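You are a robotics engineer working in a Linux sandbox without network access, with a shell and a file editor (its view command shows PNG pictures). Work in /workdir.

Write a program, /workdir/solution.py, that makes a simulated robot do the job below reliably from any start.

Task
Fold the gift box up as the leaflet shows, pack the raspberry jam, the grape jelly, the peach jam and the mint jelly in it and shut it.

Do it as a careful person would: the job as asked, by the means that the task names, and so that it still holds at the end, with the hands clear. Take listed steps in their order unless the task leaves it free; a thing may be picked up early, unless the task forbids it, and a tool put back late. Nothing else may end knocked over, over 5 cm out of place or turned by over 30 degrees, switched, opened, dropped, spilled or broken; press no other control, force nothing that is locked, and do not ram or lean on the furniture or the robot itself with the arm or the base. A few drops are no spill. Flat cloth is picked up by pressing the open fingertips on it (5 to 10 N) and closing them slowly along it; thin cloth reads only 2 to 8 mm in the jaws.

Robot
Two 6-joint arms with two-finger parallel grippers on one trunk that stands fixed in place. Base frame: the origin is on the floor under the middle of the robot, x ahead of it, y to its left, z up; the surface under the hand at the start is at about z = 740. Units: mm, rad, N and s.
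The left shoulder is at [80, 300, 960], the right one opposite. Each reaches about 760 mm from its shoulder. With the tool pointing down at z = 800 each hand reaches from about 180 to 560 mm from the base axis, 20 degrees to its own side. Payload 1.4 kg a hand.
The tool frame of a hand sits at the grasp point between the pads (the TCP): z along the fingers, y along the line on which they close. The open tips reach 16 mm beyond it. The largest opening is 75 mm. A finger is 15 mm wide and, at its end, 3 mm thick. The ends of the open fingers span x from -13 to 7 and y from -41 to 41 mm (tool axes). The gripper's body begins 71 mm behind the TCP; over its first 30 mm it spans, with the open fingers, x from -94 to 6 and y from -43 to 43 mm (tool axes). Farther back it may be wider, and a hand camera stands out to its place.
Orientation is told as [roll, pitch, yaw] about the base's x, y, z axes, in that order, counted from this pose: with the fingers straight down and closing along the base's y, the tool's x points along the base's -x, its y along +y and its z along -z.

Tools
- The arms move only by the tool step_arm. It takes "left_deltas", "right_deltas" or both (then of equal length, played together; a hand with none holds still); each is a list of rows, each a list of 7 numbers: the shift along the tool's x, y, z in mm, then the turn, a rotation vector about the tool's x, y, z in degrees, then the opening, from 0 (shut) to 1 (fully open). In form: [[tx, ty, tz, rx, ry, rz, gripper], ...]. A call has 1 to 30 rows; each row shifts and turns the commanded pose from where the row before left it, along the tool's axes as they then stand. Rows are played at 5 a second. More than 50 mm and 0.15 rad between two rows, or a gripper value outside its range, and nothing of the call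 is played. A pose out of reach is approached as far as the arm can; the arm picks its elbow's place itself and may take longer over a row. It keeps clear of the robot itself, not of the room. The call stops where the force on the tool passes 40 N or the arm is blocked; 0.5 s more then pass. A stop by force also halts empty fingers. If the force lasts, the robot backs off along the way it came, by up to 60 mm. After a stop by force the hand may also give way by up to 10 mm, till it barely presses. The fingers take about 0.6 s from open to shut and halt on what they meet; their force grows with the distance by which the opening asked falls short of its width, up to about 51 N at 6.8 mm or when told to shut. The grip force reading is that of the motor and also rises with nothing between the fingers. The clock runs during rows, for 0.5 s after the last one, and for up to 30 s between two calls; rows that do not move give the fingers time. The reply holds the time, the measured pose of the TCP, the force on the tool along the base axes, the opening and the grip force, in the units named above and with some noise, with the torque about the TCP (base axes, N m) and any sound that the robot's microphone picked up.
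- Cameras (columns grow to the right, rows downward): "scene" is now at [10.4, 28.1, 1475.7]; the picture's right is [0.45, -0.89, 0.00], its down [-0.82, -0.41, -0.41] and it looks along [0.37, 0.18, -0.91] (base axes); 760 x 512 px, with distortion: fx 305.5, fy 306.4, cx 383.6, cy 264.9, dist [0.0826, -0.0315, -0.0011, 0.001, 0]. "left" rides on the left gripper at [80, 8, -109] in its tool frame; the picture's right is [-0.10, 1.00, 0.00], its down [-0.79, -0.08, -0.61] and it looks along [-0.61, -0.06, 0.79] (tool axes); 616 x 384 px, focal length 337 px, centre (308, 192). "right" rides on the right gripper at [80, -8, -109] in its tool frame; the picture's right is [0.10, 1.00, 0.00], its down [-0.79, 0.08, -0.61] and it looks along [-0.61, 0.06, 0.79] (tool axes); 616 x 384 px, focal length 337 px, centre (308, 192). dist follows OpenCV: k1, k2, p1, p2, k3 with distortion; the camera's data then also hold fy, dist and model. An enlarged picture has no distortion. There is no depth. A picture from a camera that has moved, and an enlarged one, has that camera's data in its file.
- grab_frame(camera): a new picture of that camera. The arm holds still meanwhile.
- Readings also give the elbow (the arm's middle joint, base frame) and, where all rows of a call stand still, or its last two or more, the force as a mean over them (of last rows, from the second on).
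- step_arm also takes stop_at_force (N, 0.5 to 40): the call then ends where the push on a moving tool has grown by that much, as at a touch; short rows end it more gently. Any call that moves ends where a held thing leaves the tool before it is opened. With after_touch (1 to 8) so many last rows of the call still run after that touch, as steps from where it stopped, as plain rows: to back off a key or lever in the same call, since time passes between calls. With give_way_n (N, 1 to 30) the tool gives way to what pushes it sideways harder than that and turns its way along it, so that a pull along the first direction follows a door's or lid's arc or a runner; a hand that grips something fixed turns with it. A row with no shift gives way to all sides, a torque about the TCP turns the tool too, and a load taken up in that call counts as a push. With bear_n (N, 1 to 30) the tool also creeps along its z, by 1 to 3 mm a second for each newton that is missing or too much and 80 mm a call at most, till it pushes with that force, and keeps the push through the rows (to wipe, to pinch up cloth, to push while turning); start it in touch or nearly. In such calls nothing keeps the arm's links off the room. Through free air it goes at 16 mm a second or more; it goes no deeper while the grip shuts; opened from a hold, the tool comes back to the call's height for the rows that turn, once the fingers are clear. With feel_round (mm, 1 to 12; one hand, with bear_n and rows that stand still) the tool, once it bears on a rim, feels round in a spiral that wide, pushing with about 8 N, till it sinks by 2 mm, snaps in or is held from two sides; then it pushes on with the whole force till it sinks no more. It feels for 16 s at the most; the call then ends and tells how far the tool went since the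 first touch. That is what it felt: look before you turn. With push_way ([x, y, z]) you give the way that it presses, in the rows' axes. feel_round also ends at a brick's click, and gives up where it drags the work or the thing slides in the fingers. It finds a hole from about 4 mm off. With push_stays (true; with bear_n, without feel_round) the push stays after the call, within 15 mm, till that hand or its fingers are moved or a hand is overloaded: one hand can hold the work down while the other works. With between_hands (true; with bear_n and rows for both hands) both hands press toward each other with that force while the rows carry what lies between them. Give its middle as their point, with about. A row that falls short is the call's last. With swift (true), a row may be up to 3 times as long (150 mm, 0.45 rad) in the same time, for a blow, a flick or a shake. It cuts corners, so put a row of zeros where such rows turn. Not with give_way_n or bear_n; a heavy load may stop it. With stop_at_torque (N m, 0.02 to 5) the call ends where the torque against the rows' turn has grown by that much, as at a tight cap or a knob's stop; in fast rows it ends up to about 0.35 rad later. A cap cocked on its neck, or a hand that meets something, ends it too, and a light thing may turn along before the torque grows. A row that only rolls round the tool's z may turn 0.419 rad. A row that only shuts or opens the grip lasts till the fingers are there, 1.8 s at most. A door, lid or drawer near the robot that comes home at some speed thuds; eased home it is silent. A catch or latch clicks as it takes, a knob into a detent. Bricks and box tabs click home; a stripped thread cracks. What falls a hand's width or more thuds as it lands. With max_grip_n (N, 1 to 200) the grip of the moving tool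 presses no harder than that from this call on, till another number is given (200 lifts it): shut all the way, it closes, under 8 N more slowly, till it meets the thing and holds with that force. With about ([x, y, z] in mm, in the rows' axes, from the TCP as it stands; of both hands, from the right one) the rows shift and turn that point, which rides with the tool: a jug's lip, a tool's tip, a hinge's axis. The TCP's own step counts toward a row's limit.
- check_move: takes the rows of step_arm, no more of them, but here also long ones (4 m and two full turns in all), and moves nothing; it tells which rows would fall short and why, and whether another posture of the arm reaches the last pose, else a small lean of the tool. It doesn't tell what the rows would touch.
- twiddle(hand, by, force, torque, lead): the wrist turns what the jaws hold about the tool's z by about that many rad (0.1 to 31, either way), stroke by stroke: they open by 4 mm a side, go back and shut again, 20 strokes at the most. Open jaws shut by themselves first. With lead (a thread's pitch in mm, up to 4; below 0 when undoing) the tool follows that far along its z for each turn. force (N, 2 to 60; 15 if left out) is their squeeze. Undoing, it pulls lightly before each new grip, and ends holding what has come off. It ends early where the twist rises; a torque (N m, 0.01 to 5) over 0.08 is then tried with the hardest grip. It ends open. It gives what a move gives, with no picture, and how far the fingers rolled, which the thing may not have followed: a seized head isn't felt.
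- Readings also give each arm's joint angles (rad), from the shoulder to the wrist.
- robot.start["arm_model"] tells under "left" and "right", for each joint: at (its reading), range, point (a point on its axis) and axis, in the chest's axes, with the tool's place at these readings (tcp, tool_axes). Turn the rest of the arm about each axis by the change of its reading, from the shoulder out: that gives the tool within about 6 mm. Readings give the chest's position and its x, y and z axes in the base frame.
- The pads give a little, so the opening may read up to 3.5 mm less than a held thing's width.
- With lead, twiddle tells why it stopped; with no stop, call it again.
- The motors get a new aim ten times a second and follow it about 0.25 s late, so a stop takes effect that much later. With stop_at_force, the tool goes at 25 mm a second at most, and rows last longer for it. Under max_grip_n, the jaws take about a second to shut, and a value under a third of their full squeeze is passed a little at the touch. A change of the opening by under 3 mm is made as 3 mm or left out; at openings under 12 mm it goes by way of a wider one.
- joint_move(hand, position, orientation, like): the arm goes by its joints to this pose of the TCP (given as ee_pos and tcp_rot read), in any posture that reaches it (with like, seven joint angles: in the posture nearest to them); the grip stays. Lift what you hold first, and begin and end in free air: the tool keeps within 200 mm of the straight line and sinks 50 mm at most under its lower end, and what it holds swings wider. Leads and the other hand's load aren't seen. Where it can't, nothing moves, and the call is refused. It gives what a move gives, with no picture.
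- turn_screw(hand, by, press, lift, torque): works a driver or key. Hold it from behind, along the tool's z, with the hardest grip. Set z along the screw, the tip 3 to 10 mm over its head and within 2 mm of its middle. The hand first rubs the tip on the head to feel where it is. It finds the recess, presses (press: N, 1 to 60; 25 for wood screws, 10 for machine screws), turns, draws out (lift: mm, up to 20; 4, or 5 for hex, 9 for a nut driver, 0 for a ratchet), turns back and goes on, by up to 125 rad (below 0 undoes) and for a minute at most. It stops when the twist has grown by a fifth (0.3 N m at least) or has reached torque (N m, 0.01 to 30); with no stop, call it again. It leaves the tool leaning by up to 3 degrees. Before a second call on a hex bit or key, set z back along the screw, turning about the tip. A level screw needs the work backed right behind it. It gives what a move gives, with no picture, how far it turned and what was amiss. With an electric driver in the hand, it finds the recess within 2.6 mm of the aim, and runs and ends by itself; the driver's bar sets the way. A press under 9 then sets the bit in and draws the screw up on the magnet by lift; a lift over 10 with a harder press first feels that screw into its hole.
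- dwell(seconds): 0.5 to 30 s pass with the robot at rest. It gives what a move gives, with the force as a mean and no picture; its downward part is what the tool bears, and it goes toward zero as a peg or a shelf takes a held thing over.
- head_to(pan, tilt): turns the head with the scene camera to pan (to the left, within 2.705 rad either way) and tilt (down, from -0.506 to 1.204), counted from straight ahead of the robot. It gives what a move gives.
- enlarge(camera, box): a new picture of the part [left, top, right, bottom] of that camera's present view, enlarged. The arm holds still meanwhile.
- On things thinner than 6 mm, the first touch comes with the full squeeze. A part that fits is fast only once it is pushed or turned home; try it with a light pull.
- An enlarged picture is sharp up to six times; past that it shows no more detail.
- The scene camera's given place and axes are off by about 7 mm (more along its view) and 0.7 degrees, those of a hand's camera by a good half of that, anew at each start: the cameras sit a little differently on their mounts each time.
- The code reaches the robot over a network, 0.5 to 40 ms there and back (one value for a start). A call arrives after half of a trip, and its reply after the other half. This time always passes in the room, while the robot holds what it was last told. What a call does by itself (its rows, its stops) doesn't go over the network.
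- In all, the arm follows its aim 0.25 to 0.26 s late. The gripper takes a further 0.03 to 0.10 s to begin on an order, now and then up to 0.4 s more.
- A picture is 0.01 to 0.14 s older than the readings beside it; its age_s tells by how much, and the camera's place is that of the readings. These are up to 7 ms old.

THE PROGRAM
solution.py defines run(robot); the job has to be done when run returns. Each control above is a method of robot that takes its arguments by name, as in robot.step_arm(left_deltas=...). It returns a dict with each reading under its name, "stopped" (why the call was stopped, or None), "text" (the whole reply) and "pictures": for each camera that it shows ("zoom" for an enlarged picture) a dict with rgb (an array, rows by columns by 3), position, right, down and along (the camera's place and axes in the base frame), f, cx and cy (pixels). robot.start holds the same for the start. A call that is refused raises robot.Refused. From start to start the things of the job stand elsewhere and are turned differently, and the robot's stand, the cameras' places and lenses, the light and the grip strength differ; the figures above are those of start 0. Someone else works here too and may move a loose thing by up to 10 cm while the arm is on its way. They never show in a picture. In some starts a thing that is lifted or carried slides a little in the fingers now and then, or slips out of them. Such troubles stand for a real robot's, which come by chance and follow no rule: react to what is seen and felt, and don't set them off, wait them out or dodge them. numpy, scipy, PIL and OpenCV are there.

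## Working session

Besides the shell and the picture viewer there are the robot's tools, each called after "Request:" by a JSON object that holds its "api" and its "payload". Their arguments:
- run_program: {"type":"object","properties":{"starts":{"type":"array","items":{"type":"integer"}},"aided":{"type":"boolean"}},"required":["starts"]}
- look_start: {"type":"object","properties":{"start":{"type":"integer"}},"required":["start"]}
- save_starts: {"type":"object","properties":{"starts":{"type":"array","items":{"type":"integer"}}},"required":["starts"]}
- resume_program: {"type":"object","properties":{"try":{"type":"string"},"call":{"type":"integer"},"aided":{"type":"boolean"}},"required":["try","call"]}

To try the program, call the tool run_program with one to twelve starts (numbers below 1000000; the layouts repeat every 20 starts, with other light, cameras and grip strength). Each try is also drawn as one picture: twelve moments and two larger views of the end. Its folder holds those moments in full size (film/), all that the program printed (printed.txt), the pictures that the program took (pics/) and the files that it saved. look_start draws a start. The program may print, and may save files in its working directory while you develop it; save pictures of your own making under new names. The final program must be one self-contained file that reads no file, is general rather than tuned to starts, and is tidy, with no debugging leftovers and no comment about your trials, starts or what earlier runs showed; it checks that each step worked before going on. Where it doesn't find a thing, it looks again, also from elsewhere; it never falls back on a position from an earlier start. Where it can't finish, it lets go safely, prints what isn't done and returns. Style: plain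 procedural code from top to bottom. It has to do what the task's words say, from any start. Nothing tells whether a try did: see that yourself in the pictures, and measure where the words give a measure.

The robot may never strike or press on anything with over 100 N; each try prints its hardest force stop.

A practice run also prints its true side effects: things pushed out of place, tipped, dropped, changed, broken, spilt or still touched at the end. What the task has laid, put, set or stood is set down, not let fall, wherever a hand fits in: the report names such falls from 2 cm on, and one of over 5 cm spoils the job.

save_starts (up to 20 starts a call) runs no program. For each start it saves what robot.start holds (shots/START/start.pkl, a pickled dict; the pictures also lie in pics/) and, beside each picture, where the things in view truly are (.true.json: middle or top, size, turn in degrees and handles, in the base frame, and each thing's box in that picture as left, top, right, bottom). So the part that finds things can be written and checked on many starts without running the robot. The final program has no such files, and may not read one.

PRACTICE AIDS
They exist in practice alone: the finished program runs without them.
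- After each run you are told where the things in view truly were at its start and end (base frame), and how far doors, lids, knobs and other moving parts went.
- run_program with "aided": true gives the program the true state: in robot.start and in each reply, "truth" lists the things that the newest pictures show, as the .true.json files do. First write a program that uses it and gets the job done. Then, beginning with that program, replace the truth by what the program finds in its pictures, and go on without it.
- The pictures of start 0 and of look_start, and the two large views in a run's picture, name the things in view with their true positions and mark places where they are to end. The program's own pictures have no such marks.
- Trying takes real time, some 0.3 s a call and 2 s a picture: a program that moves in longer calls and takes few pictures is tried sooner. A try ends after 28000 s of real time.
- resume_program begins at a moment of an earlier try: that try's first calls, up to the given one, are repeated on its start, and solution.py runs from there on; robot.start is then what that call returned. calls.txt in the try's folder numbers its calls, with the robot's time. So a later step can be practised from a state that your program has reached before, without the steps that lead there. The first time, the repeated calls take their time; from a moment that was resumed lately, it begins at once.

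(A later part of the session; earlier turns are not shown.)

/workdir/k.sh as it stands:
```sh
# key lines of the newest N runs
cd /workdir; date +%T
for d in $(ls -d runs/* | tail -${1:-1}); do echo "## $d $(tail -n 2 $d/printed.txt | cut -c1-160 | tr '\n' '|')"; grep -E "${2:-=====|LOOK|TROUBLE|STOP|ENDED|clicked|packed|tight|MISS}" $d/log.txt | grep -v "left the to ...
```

```bash
cd /workdir && cat dev/c_7main.py dev/d_dev.py dev/x.py dev/off.py dev/dry.py; ls runs | tail -30
```

```text
# ---------------------------------------------------------------- the job

def achieve(what, done, action, check, tries=3):
    """Act and look at the result till it is as it should be."""
    for attempt in range(tries + 1):
        if done():
            return
        if attempt == tries:
            raise Trouble("couldn't " + what)
        log("=====", what, attempt)
        try:
            action()
            park(*HANDS)
        except Trouble as reason:
            log("TROUBLE", str(reason)[:120])
            let_go()
        check()
        save_state(what.replace(" ", "_") + str(attempt))


def placed(goal, distance, angle):
    return max(apart(S.box, goal) / np.array([distance, angle])) < 1


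def within(name, low, high):
    return low < S.angles.get(name, 0) < high


def centre_box():
    achieve("slide the box into reach", lambda: placed(STANDING_POSE, 13, 4), lambda: slide_box(STANDING_POSE), look)


def make_room():
    calibrate(VIEWS[:5])
    goal = flat_goal()

    def clear_table():
        for name in jars_in_the_way(goal):
            park(other("left" if S.jars[name][1] > 0 else "right"))
            stand_aside(name, goal)

    find_jars()
    achieve("stand the jars aside", lambda: not jars_in_the_way(goal), clear_table, find_jars, 4)
    find_blank()
    achieve("slide the blank into reach", lambda: placed(goal, 14, 3), lambda: drag_blank(goal), find_blank)
    calibrate(VIEWS)
    save_state("cal")


def raise_walls():
    achieve("raise the front wall", lambda: within("front", 62, 105), fold_front_wall, lambda: look("front"))
    achieve("raise the back wall", lambda: within("back", 62, 105), fold_back_wall, lambda: look("back"))


def turn_ears_in():
    for hand in HANDS[::-1]:
        centre_box()
        achieve("turn the " + hand + " ears in", lambda: not open_ears(hand), lambda: fold_ears(hand),
                lambda: look(hand + " front ear", hand + " back ear"))


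def roll_sides():
    for hand in HANDS[::-1]:
        centre_box()
        parts = [hand + " outer", hand + " top", hand + " inner"]
        achieve("roll the " + hand + " side wall", lambda: all(within(part, 76, 104) for part in parts),
                lambda: roll_side(hand), lambda: look(*parts))
    centre_box()
    achieve("set the back wall upright", lambda: within("back", 85, 95), lock_back_wall, lambda: look("back"))


def pack_jars():
    def check():
        look()
        see_packed()
        find_jars()

    def pack(name):
        if name not in S.jars:
            raise Trouble("the " + name + " isn't to be seen")
        pack_jar(name)

    find_jars()
    for name in FLAVOURS:
        centre_box()
        achieve("pack the " + name, lambda: name in S.packed, lambda: pack(name), check, 4)


def bend_flaps():
    for hand in HANDS:
        centre_box()
        achieve("bend the " + hand + " wing", lambda: within(hand + " wing", 82, 110), lambda: fold_wing(hand),
                lambda: look(hand + " wing"))
    centre_box()
    achieve("bend the tuck flap", lambda: within("tuck", 40, 110), fold_tuck, lambda: look("tuck"))


def shut_box():
    centre_box()
    achieve("shut the lid", lambda: within("lid", 85, 100), shut_lid, lambda: look("lid", "tuck"))


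STEPS = [("find the box and the jars", survey), ("make room to work", make_room), ("raise the front and back walls", raise_walls),
         ("turn the ears in", turn_ears_in), ("roll the side walls over", roll_sides), ("pack the jars", pack_jars),
         ("bend the lid's flaps", bend_flaps), ("shut the lid", shut_box)]


def work_through(steps):
    for index, (_, step) in enumerate(steps):
        try:
            step()
        except (Trouble, S.robot.Refused) as reason:
            let_go()
            print("Stopped:", reason)
            print("Not done:", "; ".join(name for name, _ in steps[index:]))
            return
    print("The box is folded, packed and shut.")


import pickle, time, os
np.set_printoptions(precision=1, suppress=True, linewidth=200)
def log(*a):
    s = "%6.1f " % S.reply["t"] + " ".join(("%.1f" % x if isinstance(x, float) else str(x)) for x in a)
    with open("log.txt", "a") as f: f.write(s + "\n")
class Counted:
    def __init__(s, robot, n=0): s._r = robot; s.n = n; s.start = robot.start; s.Refused = robot.Refused
    def __getattr__(s, k):
        f = getattr(s._r, k)
        def g(*a, **kw):
            s.n += 1; return f(*a, **kw)
        return g
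def save_state(name):
    d = {k: v for k, v in vars(S).items() if k not in ("robot",)}; d["calls"] = S.robot.n
    pickle.dump(d, open(name + ".pkl", "wb"))
    log("SAVED", name, "call", S.robot.n)
def load_state(robot, path):
    vars(S).update(pickle.load(open("/workdir/runs/" + path + ".pkl", "rb"))); S.robot = Counted(robot, S.calls)
    if not hasattr(S, "jars"): S.jars = {}
    for a in S.arms.values(): a.load = getattr(a, "load", None)
def reuse(robot, path):
    """take an earlier calibration of the same start"""
    begin(Counted(robot)); old = pickle.load(open("/workdir/runs/" + path + ".pkl", "rb"))
    for k in ("box", "scene_error", "wide"): setattr(S, k, old[k])
    for h in HANDS:
        for k in ("fit", "eye"): setattr(S.arms[h], k, getattr(old["arms"][h], k))
        take_stock(h)
    S.robot.head_to(pan=0.0, tilt=1.12); S.angles = {}
def short(n):
    n = n.replace("gift box ", "").replace("wall top", "top").replace(" wall", "").replace("lid wing", "wing").replace(" flap", "")
    return n
def abbr(n): return "".join(w[0].upper() for w in n.split()) if " " in n else n
def truth_angles(): return {short(x["name"]): x["now"] for x in S.reply.get("truth", []) if "now" in x}
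def tr(tag=""):
    b = [x for x in S.reply.get("truth", []) if x["name"] == "gift box"]
    log(tag, "TRUTH", (b[0]["centre"], b[0]["yaw"], b[0]["tilt"]) if b else "", ang())
SEEN = {}
def ang(*names):
    return " ".join("%s=%.0f" % (abbr(k), v) for k, v in sorted(truth_angles().items()) if k in names or not names and abs(v - SEEN.get(k, 0)) > 1.4 and SEEN.update({k: v}) is None)
def heard():
    s = [l for l in S.reply["text"].split("\n") if not l.startswith(("t:", "left_", "right_", "chest", "head", "left joints", "right joints", "stop"))]
    return " | ".join(x[:80] for x in s if x.strip())
def v3(v): return ','.join('%d' % round(x) for x in v)
def st(h, tag="", point=TIP):
    B = inverse(S.box); now = where(h, point); aim = carry(B @ S.arms[h].aim, point)
    log(tag, h[0], v3(now), "e", v3(aim - now), "F", v3(felt(h)), "g%.0f" % gap_now(h), ang(), heard())
def snap(tag="", r=(170, 260), c=(40, 0)):
    scene_picture(carry(S.box, [[c[0] + x, c[1] + y, 30] for x in (-r[0], r[0]) for y in (-r[1], r[1])])); tr(tag)
def cs(a): return np.cos(np.radians(a)), np.sin(np.radians(a))
def sync(tag=""):
    """box pose and angles from the truth"""
    snap(tag); t = {x["name"]: x for x in S.reply["truth"]}; S.angles.update(truth_angles())
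    if "gift box" not in t: return log("no box in truth")
    b = t["gift box"]
    yaws = [b["yaw"] + 90 if b["yaw"] < 0 else b["yaw"] - 90]
    for n in ("gift box front wall", "gift box back wall"):
        if n in t: yaws.append(np.degrees(np.arctan(-t[n]["axis"][0] / t[n]["axis"][1])))
    S.box = flat_pose(b["centre"][0], b["centre"][1], np.mean(yaws))
def true_jars():
    for x in S.reply["truth"]:
        if x["name"][-3:] in ("jam", "lly") and x["name"][0] in S.jars: S.jars[x["name"][0]] = tuple(x["centre"][:2])
def jars_now():
    log([(x["name"][:5], v3(carry(inverse(S.box), x["centre"]))) for x in S.reply["truth"] if x["name"][-3:] in ("jam", "lly")])
VERBOSE = False

def box_picture():
    return scene_picture(carry(S.box, [[x, y, z] for x in (-125, 265 if S.angles.get("back", 0) < 50 else 130) for y in (-280, 280) for z in (0, 200 * (S.angles.get("back", 0) > 50))]))
LOOKS = [0]
def truth_look(*names):
    park(*HANDS); guess = (S.box, dict(S.angles)); picture = box_picture(); T = {}; A = {}
    def take():
        for x in S.reply["truth"]: T[x["name"]] = x
        A.update(truth_angles())
    take()
    for c in ((0, 120), (0, -120), (-40, 0), (60, 0)):
        scene_picture(carry(S.box, [[c[0] + x, c[1] + y, z] for x in (-40, 40) for y in (-50, 50) for z in (0, 70 + 120 * (c[0] > 0))])); take()
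    S.angles.update(A); b = T["gift box"]; yaws = [(b["yaw"] + 180) % 180 - 90]
    for n in ("gift box front wall", "gift box back wall"):
        if n in T: yaws.append(np.degrees(np.arctan(-T[n]["axis"][0] / T[n]["axis"][1])))
    S.box = flat_pose(b["centre"][0], b["centre"][1], np.mean(yaws)) 
    if not hasattr(S, "offset"): S.offset = np.eye(4)
    S.box = S.offset @ S.box
    pickle.dump(dict(picture=picture, guess=guess, names=names, box=S.box, angles=dict(S.angles), seen=A), open("look%02d_%d.pkl" % (LOOKS[0], S.robot.n), "wb")); LOOKS[0] += 1
    log("LOOK", S.box[:2, 3], yaw_of(S.box), b["tilt"], " ".join("%s=%.0f" % (abbr(k), v) for k, v in sorted(A.items()) if abs(v) > 1.5), "missing", [n for n in names if n not in A])
def take_offset():
    snap("", (40, 40), (0, 0)); b = [x for x in S.reply["truth"] if x["name"] == "gift box"][0]
    S.offset = S.box @ inverse(flat_pose(b["centre"][0], b["centre"][1], (b["yaw"] + 180) % 180 - 90)); log("offset", S.offset[:2, 3], yaw_of(S.offset))
look = truth_look
def run(robot):
    begin(Counted(robot))
    work_through(STEPS[:2] + [("offset", take_offset)] + STEPS[2:])
import pickle, sys, glob, numpy as np
for f in ['/workdir/dev/a_core.py']+sorted(glob.glob('/workdir/dev/b_*.py'))+sorted(glob.glob('/workdir/dev/c_*.py'))+['/workdir/dev/d_dev.py']: exec(open(f).read())
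from PIL import Image, ImageDraw
class Fake: Refused=Exception
def offline(start=2, box=(350,0,0)):
    r=Fake(); r.start=pickle.load(open('/workdir/shots/%d/start.pkl'%start,'rb')); begin(r); S.box=flat_pose(*box); S.angles={}
def log(*a): print(*a)
def reach2(h,T):
    arm=S.arms[h]; q,m=joints_for(arm,T,arm.zero*[0,1,1,1,1,0]); q,m=joints_for(arm,T,q); return q,m
def _box(x0,x1,y0,y1,z0,z1,d=5):
    g=np.stack(np.meshgrid(*[np.linspace(a,b,max(2,int(abs(b-a)/d)+1)) for a,b in((x0,x1),(y0,y1),(z0,z1))],indexing='ij'),-1)
    m=np.zeros(g.shape[:3],bool); m[[0,-1]]=m[:,[0,-1]]=m[:,:,[0,-1]]=True; return g[m]
def _finger():
    P=[]
    for z in np.arange(16,-63,-2.0):
        x0=np.interp(-z,[-16,5,32,52,62],[-6,-21,-47,-90,-90]); t=np.interp(-z,[-16,10,52,62],[2.8,6,21,21])
        for x in np.linspace(x0,6,max(3,int((6-x0)/3))): P+= [(x,0,z),(x,t,z)]
    return np.array(P)
FING=_finger()
def hand_parts(h,gap):
    cyl=np.array([(-44+29*np.cos(a),29*np.sin(a),z) for a in np.arange(0,6.28,.2) for z in np.arange(-83,-141,-6)])
    return {'f+':FING+[0,gap/2,0],'f-':FING*[1,-1,1]-[0,gap/2,0],'body':np.vstack([_box(-94,6,-43,43,-83,-62),cyl,_box(-80,-8,-36,36,-205,-140,8)]),
            'cam':np.vstack([_box(66,94,8*SIDE[h]-14,8*SIDE[h]+14,-134,-106),_box(-15,70,-5+4*SIDE[h],5+4*SIDE[h],-132,-120)])}
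def panel_dist(name,frame,pts):
    p=carry(inverse(frame),pts); o=PANELS[name].outline; a=o; b=np.roll(o,-1,0); d=b-a
    w=p[:,None,:2]-a; t=np.clip((w*d).sum(2)/(d*d).sum(1),0,1); e=np.linalg.norm(w-t[...,None]*d,axis=2).min(1)
    cross=((a[:,1]>p[:,1:2])!=(b[:,1]>p[:,1:2]))&(p[:,:1]<a[:,0]+(p[:,1:2]-a[:,1])*d[:,0]/np.where(d[:,1]==0,1e-9,d[:,1]))
    e=np.where(cross.sum(1)%2==1,-e,e); z=np.abs(p[:,2]-1.5)-1.5
    return np.where((e<0)&(z<0),np.maximum(e,z),np.hypot(np.maximum(e,0),np.maximum(z,0)))
def _cyl(p,a,t0,t1,r):
    u=unit(np.cross(a,[.3,.5,.8])); v=np.cross(a,u)
    return np.array([p+a*t+rr*(u*np.cos(f)+v*np.sin(f)) for t in np.linspace(t0,t1,max(3,int((t1-t0)/10))) for f in np.arange(0,6.28,.3) for rr in ((r,r/2,0) if t in (t0,t1) else (r,))])
def arm_parts(h,T):
    q,m=reach2(h,T); tool,p,a=chain(S.arms[h],q); I=inverse(tool)
    d=np.linalg.norm(p[2]-p[3])
    return {'wrist':carry(I,np.vstack([_cyl(p[4],a[4],-68,34,32),_cyl(p[3],a[3],-35,35,36)])),'fore':carry(I,_cyl(p[3],(p[2]-p[3])/d,0,d,35))}
def all_parts(h,T,gap):
    P=hand_parts(h,gap); P['body']=P['body'][P['body'][:,2]>-141]; return {**P,**arm_parts(h,T)}
def clear(h,T,gap,angles,lim=8,tag='',base=np.eye(4),other=None):
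    F=panel_frames(angles); B=inverse(S.box)@T; out=[]
    for k,P in all_parts(h,T,gap).items():
        p=carry(B,P)
        if p[:,2].min()<lim: out.append('%s/table %.0f'%(k,p[:,2].min()))
        for n in PANELS:
            d=panel_dist(n,base@F[n],p)
            if d.min()<lim: out.append('%s/%s %.0f%s'%(k,abbr(n),d.min(),'' if k[:2] not in ('f+','f-') else '@z%.0f'%P[d.argmin(),2]))
    if other is not None:
        o=np.vstack([carry(other[1],P) for P in all_parts(*other).values()]); m=np.vstack([carry(T,P) for P in all_parts(h,T,gap).values()])
        out.append('hands %.0f'%(cKDTree(o).query(m)[0].min()))
    q,m=reach2(h,T); arm=S.arms[h]; mar=np.minimum(q-arm.limits[:,0],arm.limits[:,1]-q); w=chain(arm,q)[1][3]
    print(tag,h[0],('MISS %.0f '%m if m>1 else '')+'j%d %.2f'%(mar.argmin(),mar.min()),'q2 %.2f'%q[2],'w',w.round(0),'|',', '.join(out))
def draw(items,angles,out='/tmp/a.png',sc=1.5):
    """items: [(hand,T,gap)]; three views"""
    F=panel_frames(angles); W=Image.new('RGB',(1500,900),'white'); D=ImageDraw.Draw(W)
    views=[lambda p:(450-p[...,1]*sc,330-p[...,2]*sc),lambda p:(1180+p[...,0]*sc,330-p[...,2]*sc),lambda p:(450-p[...,1]*sc,700-p[...,0]*sc)]
    for v in views:
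        for i,(h,T,g) in enumerate(items):
            for P in hand_parts(h,g).values():
                u,w=v(carry(inverse(S.box)@T,P)); D.point(list(zip(u,w)),fill=['blue','red','green','purple'][i%4])
        for n,p in PANELS.items():
            u,w=v(carry(F[n],np.c_[p.outline,np.full(len(p.outline),1.5)])); D.polygon(list(zip(u,w)),outline='brown')
    W.save(out)
def pushed(h,T,gap,A,name,lo=0,hi=181):
    """angle to which the hand drives this crease (scan from above)"""
    B=inverse(S.box)@T; P=carry(B,np.vstack([v for k,v in hand_parts(h,gap).items() if k in ('f+','f-')]))
    names=[n for n in PANELS if n==name or PANELS[n].parent==name and 'ear' not in n or name=='back' and n=='tuck' or name.endswith('outer') and n==name.replace('outer','inner')]
    for a in np.arange(hi,lo,-2):
        F=panel_frames({**A,name:a})
        if min(panel_dist(n,F[n],P).min() for n in names)<0.3: return a+1
    return lo
import json,time
def loadpic(f):
    p=json.load(open(f[:-4]+'.json')); p['rgb']=np.array(Image.open(f).convert('RGB')); p['at']=told_pose(p); return p
"""dry run with a stand-in robot that follows exactly"""
import sys
exec(open('/workdir/dev/off.py').read())
start=int(sys.argv[1]); QUIET=len(sys.argv)>2
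START=pickle.load(open('/workdir/shots/%d/start.pkl'%start,'rb'))
TR={x['name']:x for x in json.load(open('/workdir/shots/%d/pics/000_scene.true.json'%start))['things']}
POSES=[]; STAGE=['']
class Dry:
    Refused=KeyError; start=START; n=0
    def __init__(s): s.r=dict(START); s.r['text']='click'; s.r['stopped']=None
    def step_arm(s,**k):
        n=0
        for h in HANDS:
            if h+'_deltas' not in k: continue
            arm=S.arms[h]; n=len(k[h+'_deltas']); T=arm.sent; q=arm.joints
            s.r[h+'_ee_pos']=T[:3,3]; s.r[h+'_tcp_rot']=Rotation.from_matrix(T[:3,:3]@DOWN).as_euler('xyz')
            j=np.zeros(7); j[JOINTS]=q; s.r[h+'_joint angles']=j; s.r[h+'_force']=np.zeros(3); s.r[h+'_wrist_torque']=np.zeros(3)
            s.r[h+'_finger_gap']=arm.gap if k.get('max_grip_n') not in (12,25) else {12:68,25:41}[k['max_grip_n']]
            if arm.load: s.r[h+'_finger_gap']=41
        s.r['t']+=0.5+0.2*n; s.n+=1; return dict(s.r)
    def dwell(s,seconds): s.r['t']+=seconds; return dict(s.r)
    def head_to(s,**k): return dict(s.r)
_rt=row_toward; WORST={}
def row_toward(hand,frame,gap,bias):
    r=_rt(hand,frame,gap,bias); q=S.arms[hand].joints; e=ease(hand,q); POSES.append((STAGE[0],hand,frame,gap,q,S.box))
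    m,rad=arm_balls(hand,frame,gap,q); room=(cKDTree(np.vstack([S.leaflet,[0,0,0]])).query(m)[0]-rad).min()
    w=WORST.setdefault(STAGE[0],[9,999,999]); w[0]=min(w[0],e); w[1]=min(w[1],room); w[2]=min(w[2],(m[:-8,0]-rad[:-8]).min())
    return r
def log(*a):
    if a[0]=='=====': STAGE[0]=a[1]
    if a[0] in ('MISS','tight way','TROUBLE','aside','FOLLOW ENDED'): print('  ',STAGE[0],*[np.round(x,1) if isinstance(x,(float,np.ndarray)) else x for x in a])
def nothing(*a,**k): pass
st=snap=save_state=look=find_blank=nothing
def calibrate(v): pass
def find_jars(): pass
def sight_jar(h,n): return np.zeros(2)
def see_packed(): S.packed=[n for n in FLAVOURS if n not in S.jars]
_fp=free_place
def survey():
    park(*HANDS); b=TR['gift box']; S.box=flat_pose(*b['centre'][:2],(b['yaw']+180)%180-90)
    p=dict(START['pictures']['scene']); p['at']=told_pose(p); S.leaflet=spot_leaflet(p)
    p['rgb']=np.zeros_like(p['rgb'])+np.uint8([60,100,60]); S.wide=p
    S.jars={n:tuple(TR[n]['centre'][:2]) if n in TR else (560,350) for n in FLAVOURS}
begin(Dry()); STEPS[0]=('s',survey); t=time.time(); work_through(STEPS)
print('start',start,'sim',S.reply['t'],'calls',S.robot.n,'cpu %.0f'%(time.time()-t))
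print('; '.join('%s %.2f/%.0f/%.0f'%(k,*v) for k,v in WORST.items() if v[0]<0.08 or v[1]<15 or v[2]<110))
pickle.dump(POSES,open('/tmp/poses%d.pkl'%start,'wb'))
021_start2
022_start2
023_start2
024_start2
025_start2
026_start2
026_start4
026_start5
027_start2
028_start2
029_start2
030_start2
031_start2
032_start2
033_start2
034_start2
035_start2
036_start2
037_start2
038_start2
039_start2
040_start2
041_start2
042_start2
043_start2
044_start2
045_start11
045_start12
045_start13
045_start2
```

```bash
cd /workdir && ls runs/045_start13 runs/045_start13/pics | head -120; ls runs/045_start2 | head -40; sh k.sh 2
```

```text
runs/045_start13:
bend_the_left_wing0.pkl
bend_the_right_wing0.pkl
bend_the_tuck_flap0.pkl
cal.pkl
calls.txt
film
film.png
log.txt
look00_180.pkl
look01_228.pkl
look02_254.pkl
look03_297.pkl
look04_307.pkl
look05_350.pkl
look06_391.pkl
look07_445.pkl
look08_480.pkl
look09_534.pkl
look10_546.pkl
look11_567.pkl
look12_588.pkl
look13_612.pkl
look14_635.pkl
look15_658.pkl
look16_688.pkl
look17_715.pkl
look18_739.pkl
look19_774.pkl
pack_the_grape_jelly0.pkl
pack_the_mint_jelly0.pkl
pack_the_peach_jam0.pkl
pack_the_raspberry_jam0.pkl
pics
printed.txt
raise_the_back_wall0.pkl
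raise_the_back_wall1.pkl
raise_the_front_wall0.pkl
raise_the_front_wall1.pkl
roll_the_left_side_wall0.pkl
roll_the_right_side_wall0.pkl
roll_the_right_side_wall1.pkl
set_the_back_wall_upright0.pkl
shut_the_lid0.pkl
slide_the_blank_into_reach0.pkl
slide_the_blank_into_reach1.pkl
slide_the_box_into_reach0.pkl
solution.py
stand_the_jars_aside0.pkl
turn_the_left_ears_in0.pkl
turn_the_right_ears_in0.pkl

runs/045_start13/pics:
000_left.json
000_left.png
000_right.json
000_right.png
000_scene.json
000_scene.png
004_scene.json
004_scene.png
005_zoom.json
005_zoom.png
007_scene.json
007_scene.png
008_zoom.json
008_zoom.png
009_zoom.json
009_zoom.png
012_left.json
012_left.png
015_left.json
015_left.png
017_left.json
017_left.png
019_left.json
019_left.png
022_left.json
022_left.png
027_right.json
027_right.png
030_right.json
030_right.png
033_right.json
033_right.png
035_right.json
035_right.png
038_right.json
038_right.png
042_scene.json
042_scene.png
043_zoom.json
043_zoom.png
044_zoom.json
044_zoom.png
045_zoom.json
045_zoom.png
047_left.json
047_left.png
049_left.json
049_left.png
061_right.json
061_right.png
063_right.json
063_right.png
072_right.json
072_right.png
074_right.json
074_right.png
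084_zoom.json
084_zoom.png
085_zoom.json
085_zoom.png
088_scene.json
088_scene.png
089_zoom.json
089_zoom.png
102_scene.json
102_scene.png
103_zoom.json
cal.pkl
calls.txt
film
film.png
log.txt
look00_154.pkl
look01_174.pkl
look02_191.pkl
look03_216.pkl
pics
printed.txt
raise_the_back_wall0.pkl
raise_the_back_wall1.pkl
raise_the_back_wall2.pkl
raise_the_front_wall0.pkl
solution.py
stand_the_jars_aside0.pkl
18:23:28
## runs/045_start13 The box is folded, packed and shut.|
 38.1 ===== stand the jars aside 0
 86.1 ===== slide the blank into reach 0
 102.2 ===== slide the blank into reach 1
 172.0 ===== raise the front wall 0
 205.1 STOP stopped in row 1 (right hand): the force on the tool passed its limit at 40 N (the readings are from after the
 205.1 TROUBLE stopped in row 1 (right hand): the force on the tool passed its limit at 40 N (the readings are from after the stop); th
 206.8 MISS left 16.5 [ 0.5 1.1 1.1 1.5 1.1 -1.2]
 206.8 MISS left 33.7 [ 0.5 1.1 1. 1.5 1.1 -1.2]
 206.8 MISS left 54.0 [ 0.5 1.2 0.9 1.5 1.1 -1.2]
 218.8 LOOK [384.7 19. ] -1.4 0 missing ['front']
 218.8 ===== raise the front wall 1
 278.4 LOOK [380.7 18. ] -2.4 0 missing ['front']
 278.4 ===== raise the back wall 0
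 303.4 STOP stopped in row 3 (left hand): the force on the tool passed its limit at 40 N (the readings are from after the 
 303.4 TROUBLE stopped in row 3 (left hand): the force on the tool passed its limit at 40 N (the readings are from after the stop); the
 317.1 LOOK [365.8 39.1] -1.4 9 missing ['back']
 317.1 ===== raise the back wall 1
 378.4 LOOK [363.9 51.1] 0.6 0 missing ['back']
 378.4 ===== slide the box into reach 0
 390.2 LOOK [402.6 -2.1] -0.4 0 missing []
 390.2 ===== turn the right ears in 0
 438.1 LOOK [403.6 -1.1] -0.4 0 RFE=85 missing ['right back ear']
 438.1 ===== turn the left ears in 0
 484.9 LOOK [405.5 -6.2] -0.4 0 LFE=82 RBE=81 RFE=85 missing ['left back ear']
 484.9 ===== roll the right side wall 0
 532.0 clicked False
 539.1 LOOK [407.5 -8.2] -0.4 0 LFE=82 RBE=89 RFE=89 RI=103 RO=90 RT=76 missing []
 539.1 ===== roll the right side wall 1
 569.3 clicked True
 578.2 LOOK [406.5 -9.2] -0.4 0 LFE=82 RBE=89 RFE=89 RI=99 RO=90 RT=80 missing []
 578.2 ===== roll the left side wall 0
 624.1 clicked False
 632.8 LOOK [411.5 -8.2] -0.4 0 LFE=89 LI=103 LO=90 LT=76 RBE=89 RFE=89 RI=99 RO=90 RT=80 missing []
 632.8 ===== slide the box into reach 0
 645.1 LOOK [403.6 -2.1] -0.4 0 LFE=89 LI=102 LO=90 LT=77 RFE=89 RI=99 RO=90 RT=80 missing []
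 645.1 ===== set the back wall upright 0
 668.3 LOOK [403.6 -0.1] 0.6 0 LFE=89 LI=102 LO=90 LT=77 RFE=89 RI=99 RO=90 RT=80 missing ['back']
 668.3 ===== pack the raspberry jam 0
 690.7 LOOK [402.6 3.9] -0.4 0 LFE=89 LI=100 LO=90 LT=79 RFE=89 RI=99 RO=90 RT=80 missing []
 690.7 packed {'r': '10,75'}
 690.7 ===== pack the grape jelly 0
 714.0 LOOK [402.6 3.9] -0.4 0 LFE=89 LI=100 LO=90 LT=79 RFE=89 RI=99 RO=90 RT=80 missing []
 714.0 packed {'g': '11,28', 'r': '11,79'}
 714.0 ===== pack the peach jam 0
 737.1 LOOK [402.6 3.9] -0.4 0 LFE=89 LI=100 LO=90 LT=79 RFE=89 RI=99 RO=90 RT=80 missing []
 737.1 packed {'g': '12,33', 'r': '11,79', 'p': '13,-19'}
 737.1 ===== pack the mint jelly 0
 760.4 LOOK [402.6 3.9] -0.4 0 LFE=89 LI=100 LO=90 LT=79 RFE=89 RI=99 RO=90 RT=80 missing []
 760.4 packed {'m': '7,-70', 'g': '12,33', 'r': '11,79', 'p': '13,-18'}
 760.4 ===== bend the left wing 0
 793.3 LOOK [402.6 3.9] -0.4 0 LFE=89 LI=100 LO=90 LT=79 LW=93 RFE=89 RI=99 RO=90 RT=80 missing []
 793.3 ===== bend the right wing 0
 825.4 LOOK [402.6 3.9] -0.4 0 LFE=89 LI=100 LO=90 LT=79 LW=93 RFE=89 RI=99 RO=90 RT=80 RW=93 missing []
 825.4 ===== bend the tuck flap 0
 853.3 LOOK [402.6 4.9] -0.4 0 LFE=89 LI=100 LO=90 LT=79 LW=93 RFE=89 RI=99 RO=90 RT=80 RW=93 missing ['tuck']
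 853.3 ===== shut the lid 0
 877.2 FOLLOW ENDED
 885.7 LOOK [369.6 -0.9] -0.4 0 LFE=89 LI=100 LO=90 LT=79 LW=93 RFE=89 RI=99 RO=90 RT=80 RW=93 missing ['lid', 'tuck']
## runs/045_start2 Stopped: couldn't raise the back wall|Not done: raise the front and back walls; turn the ears in; roll the side walls over; pack the jars; bend the lid's flaps; shut the lid|
 34.8 ===== stand the jars aside 0
 126.4 ===== raise the front wall 0
 189.0 LOOK [408.8 -3.6] 14.6 1 missing ['front']
 189.0 ===== raise the back wall 0
 202.3 MISS right 12.0 [0.1 1.6 0.4 0.6 0.7 0.3]
 202.3 MISS right 33.4 [0.1 1.6 0.4 0.6 0.7 0.3]
 203.3 STOP stopped in row 3 (right hand): the force on the tool passed its limit at 40 N (the readings are from after the
 203.3 TROUBLE stopped in row 3 (right hand): the force on the tool passed its limit at 40 N (the readings are from after the stop); th
 216.1 LOOK [407.8 -3.6] 14.6 0 missing ['back']
 216.1 ===== raise the back wall 1
 224.0 STOP stopped in row 9 (right hand): the force on the tool passed its limit at 40 N (the readings are from after the
 224.0 TROUBLE stopped in row 9 (right hand): the force on the tool passed its limit at 40 N (the readings are from after the stop); th
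 236.3 LOOK [407.8 -3.6] 14.6 0 missing ['back']
 236.3 ===== raise the back wall 2
 248.5 MISS right 17.7 [0.1 1.6 0.4 0.6 0.7 0.3]
 259.3 MISS right 7.5 [0.2 1.7 0.4 0.7 0.6 0.4]
 259.3 MISS right 113.7 [0.2 1.9 0.4 0.9 0.5 0.4]
 259.3 TROUBLE the right arm can't reach there
 274.3 LOOK [403.8 -5.5] 14.6 0 missing ['back']
```

View /workdir/start0/pics/000_scene.png

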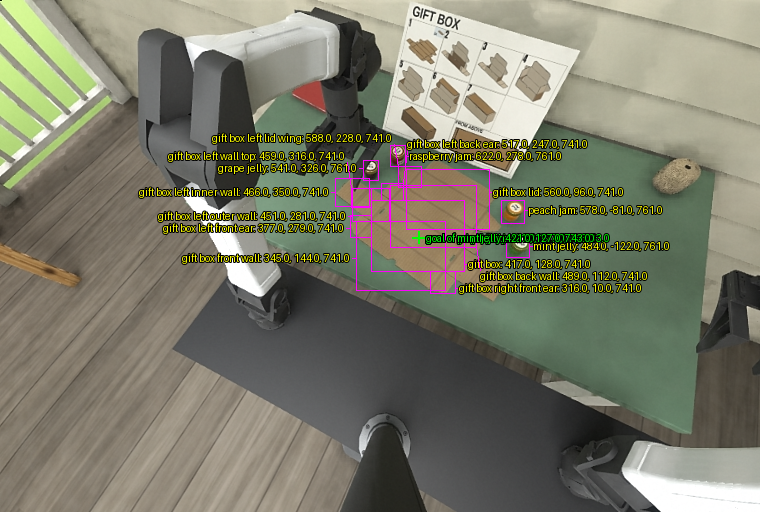

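```bash
cd /workdir && cat > /tmp/v.py <<'EOF'
import pickle,glob,sys
from PIL import Image
fs=sorted(glob.glob('/workdir/runs/045_start13/look*.pkl'))
idx=[int(a) for a in sys.argv[1:]]
ims=[Image.fromarray(pickle.load(open(fs[i],'rb'))['picture']['rgb']) for i in idx]
print([i.size for i in ims])
w,h=ims[0].size
W=Image.new('RGB',(w*2,h*((len(ims)+1)//2)))
for k,i in enumerate(ims): W.paste(i,((k%2)*w,(k//2)*h))
W.save('/tmp/a.png')
EOF
python3 /tmp/v.py 1 3 6 9 15 19
```

```text
[(760, 511), (760, 511), (760, 511), (760, 511), (760, 511), (760, 511)]
```

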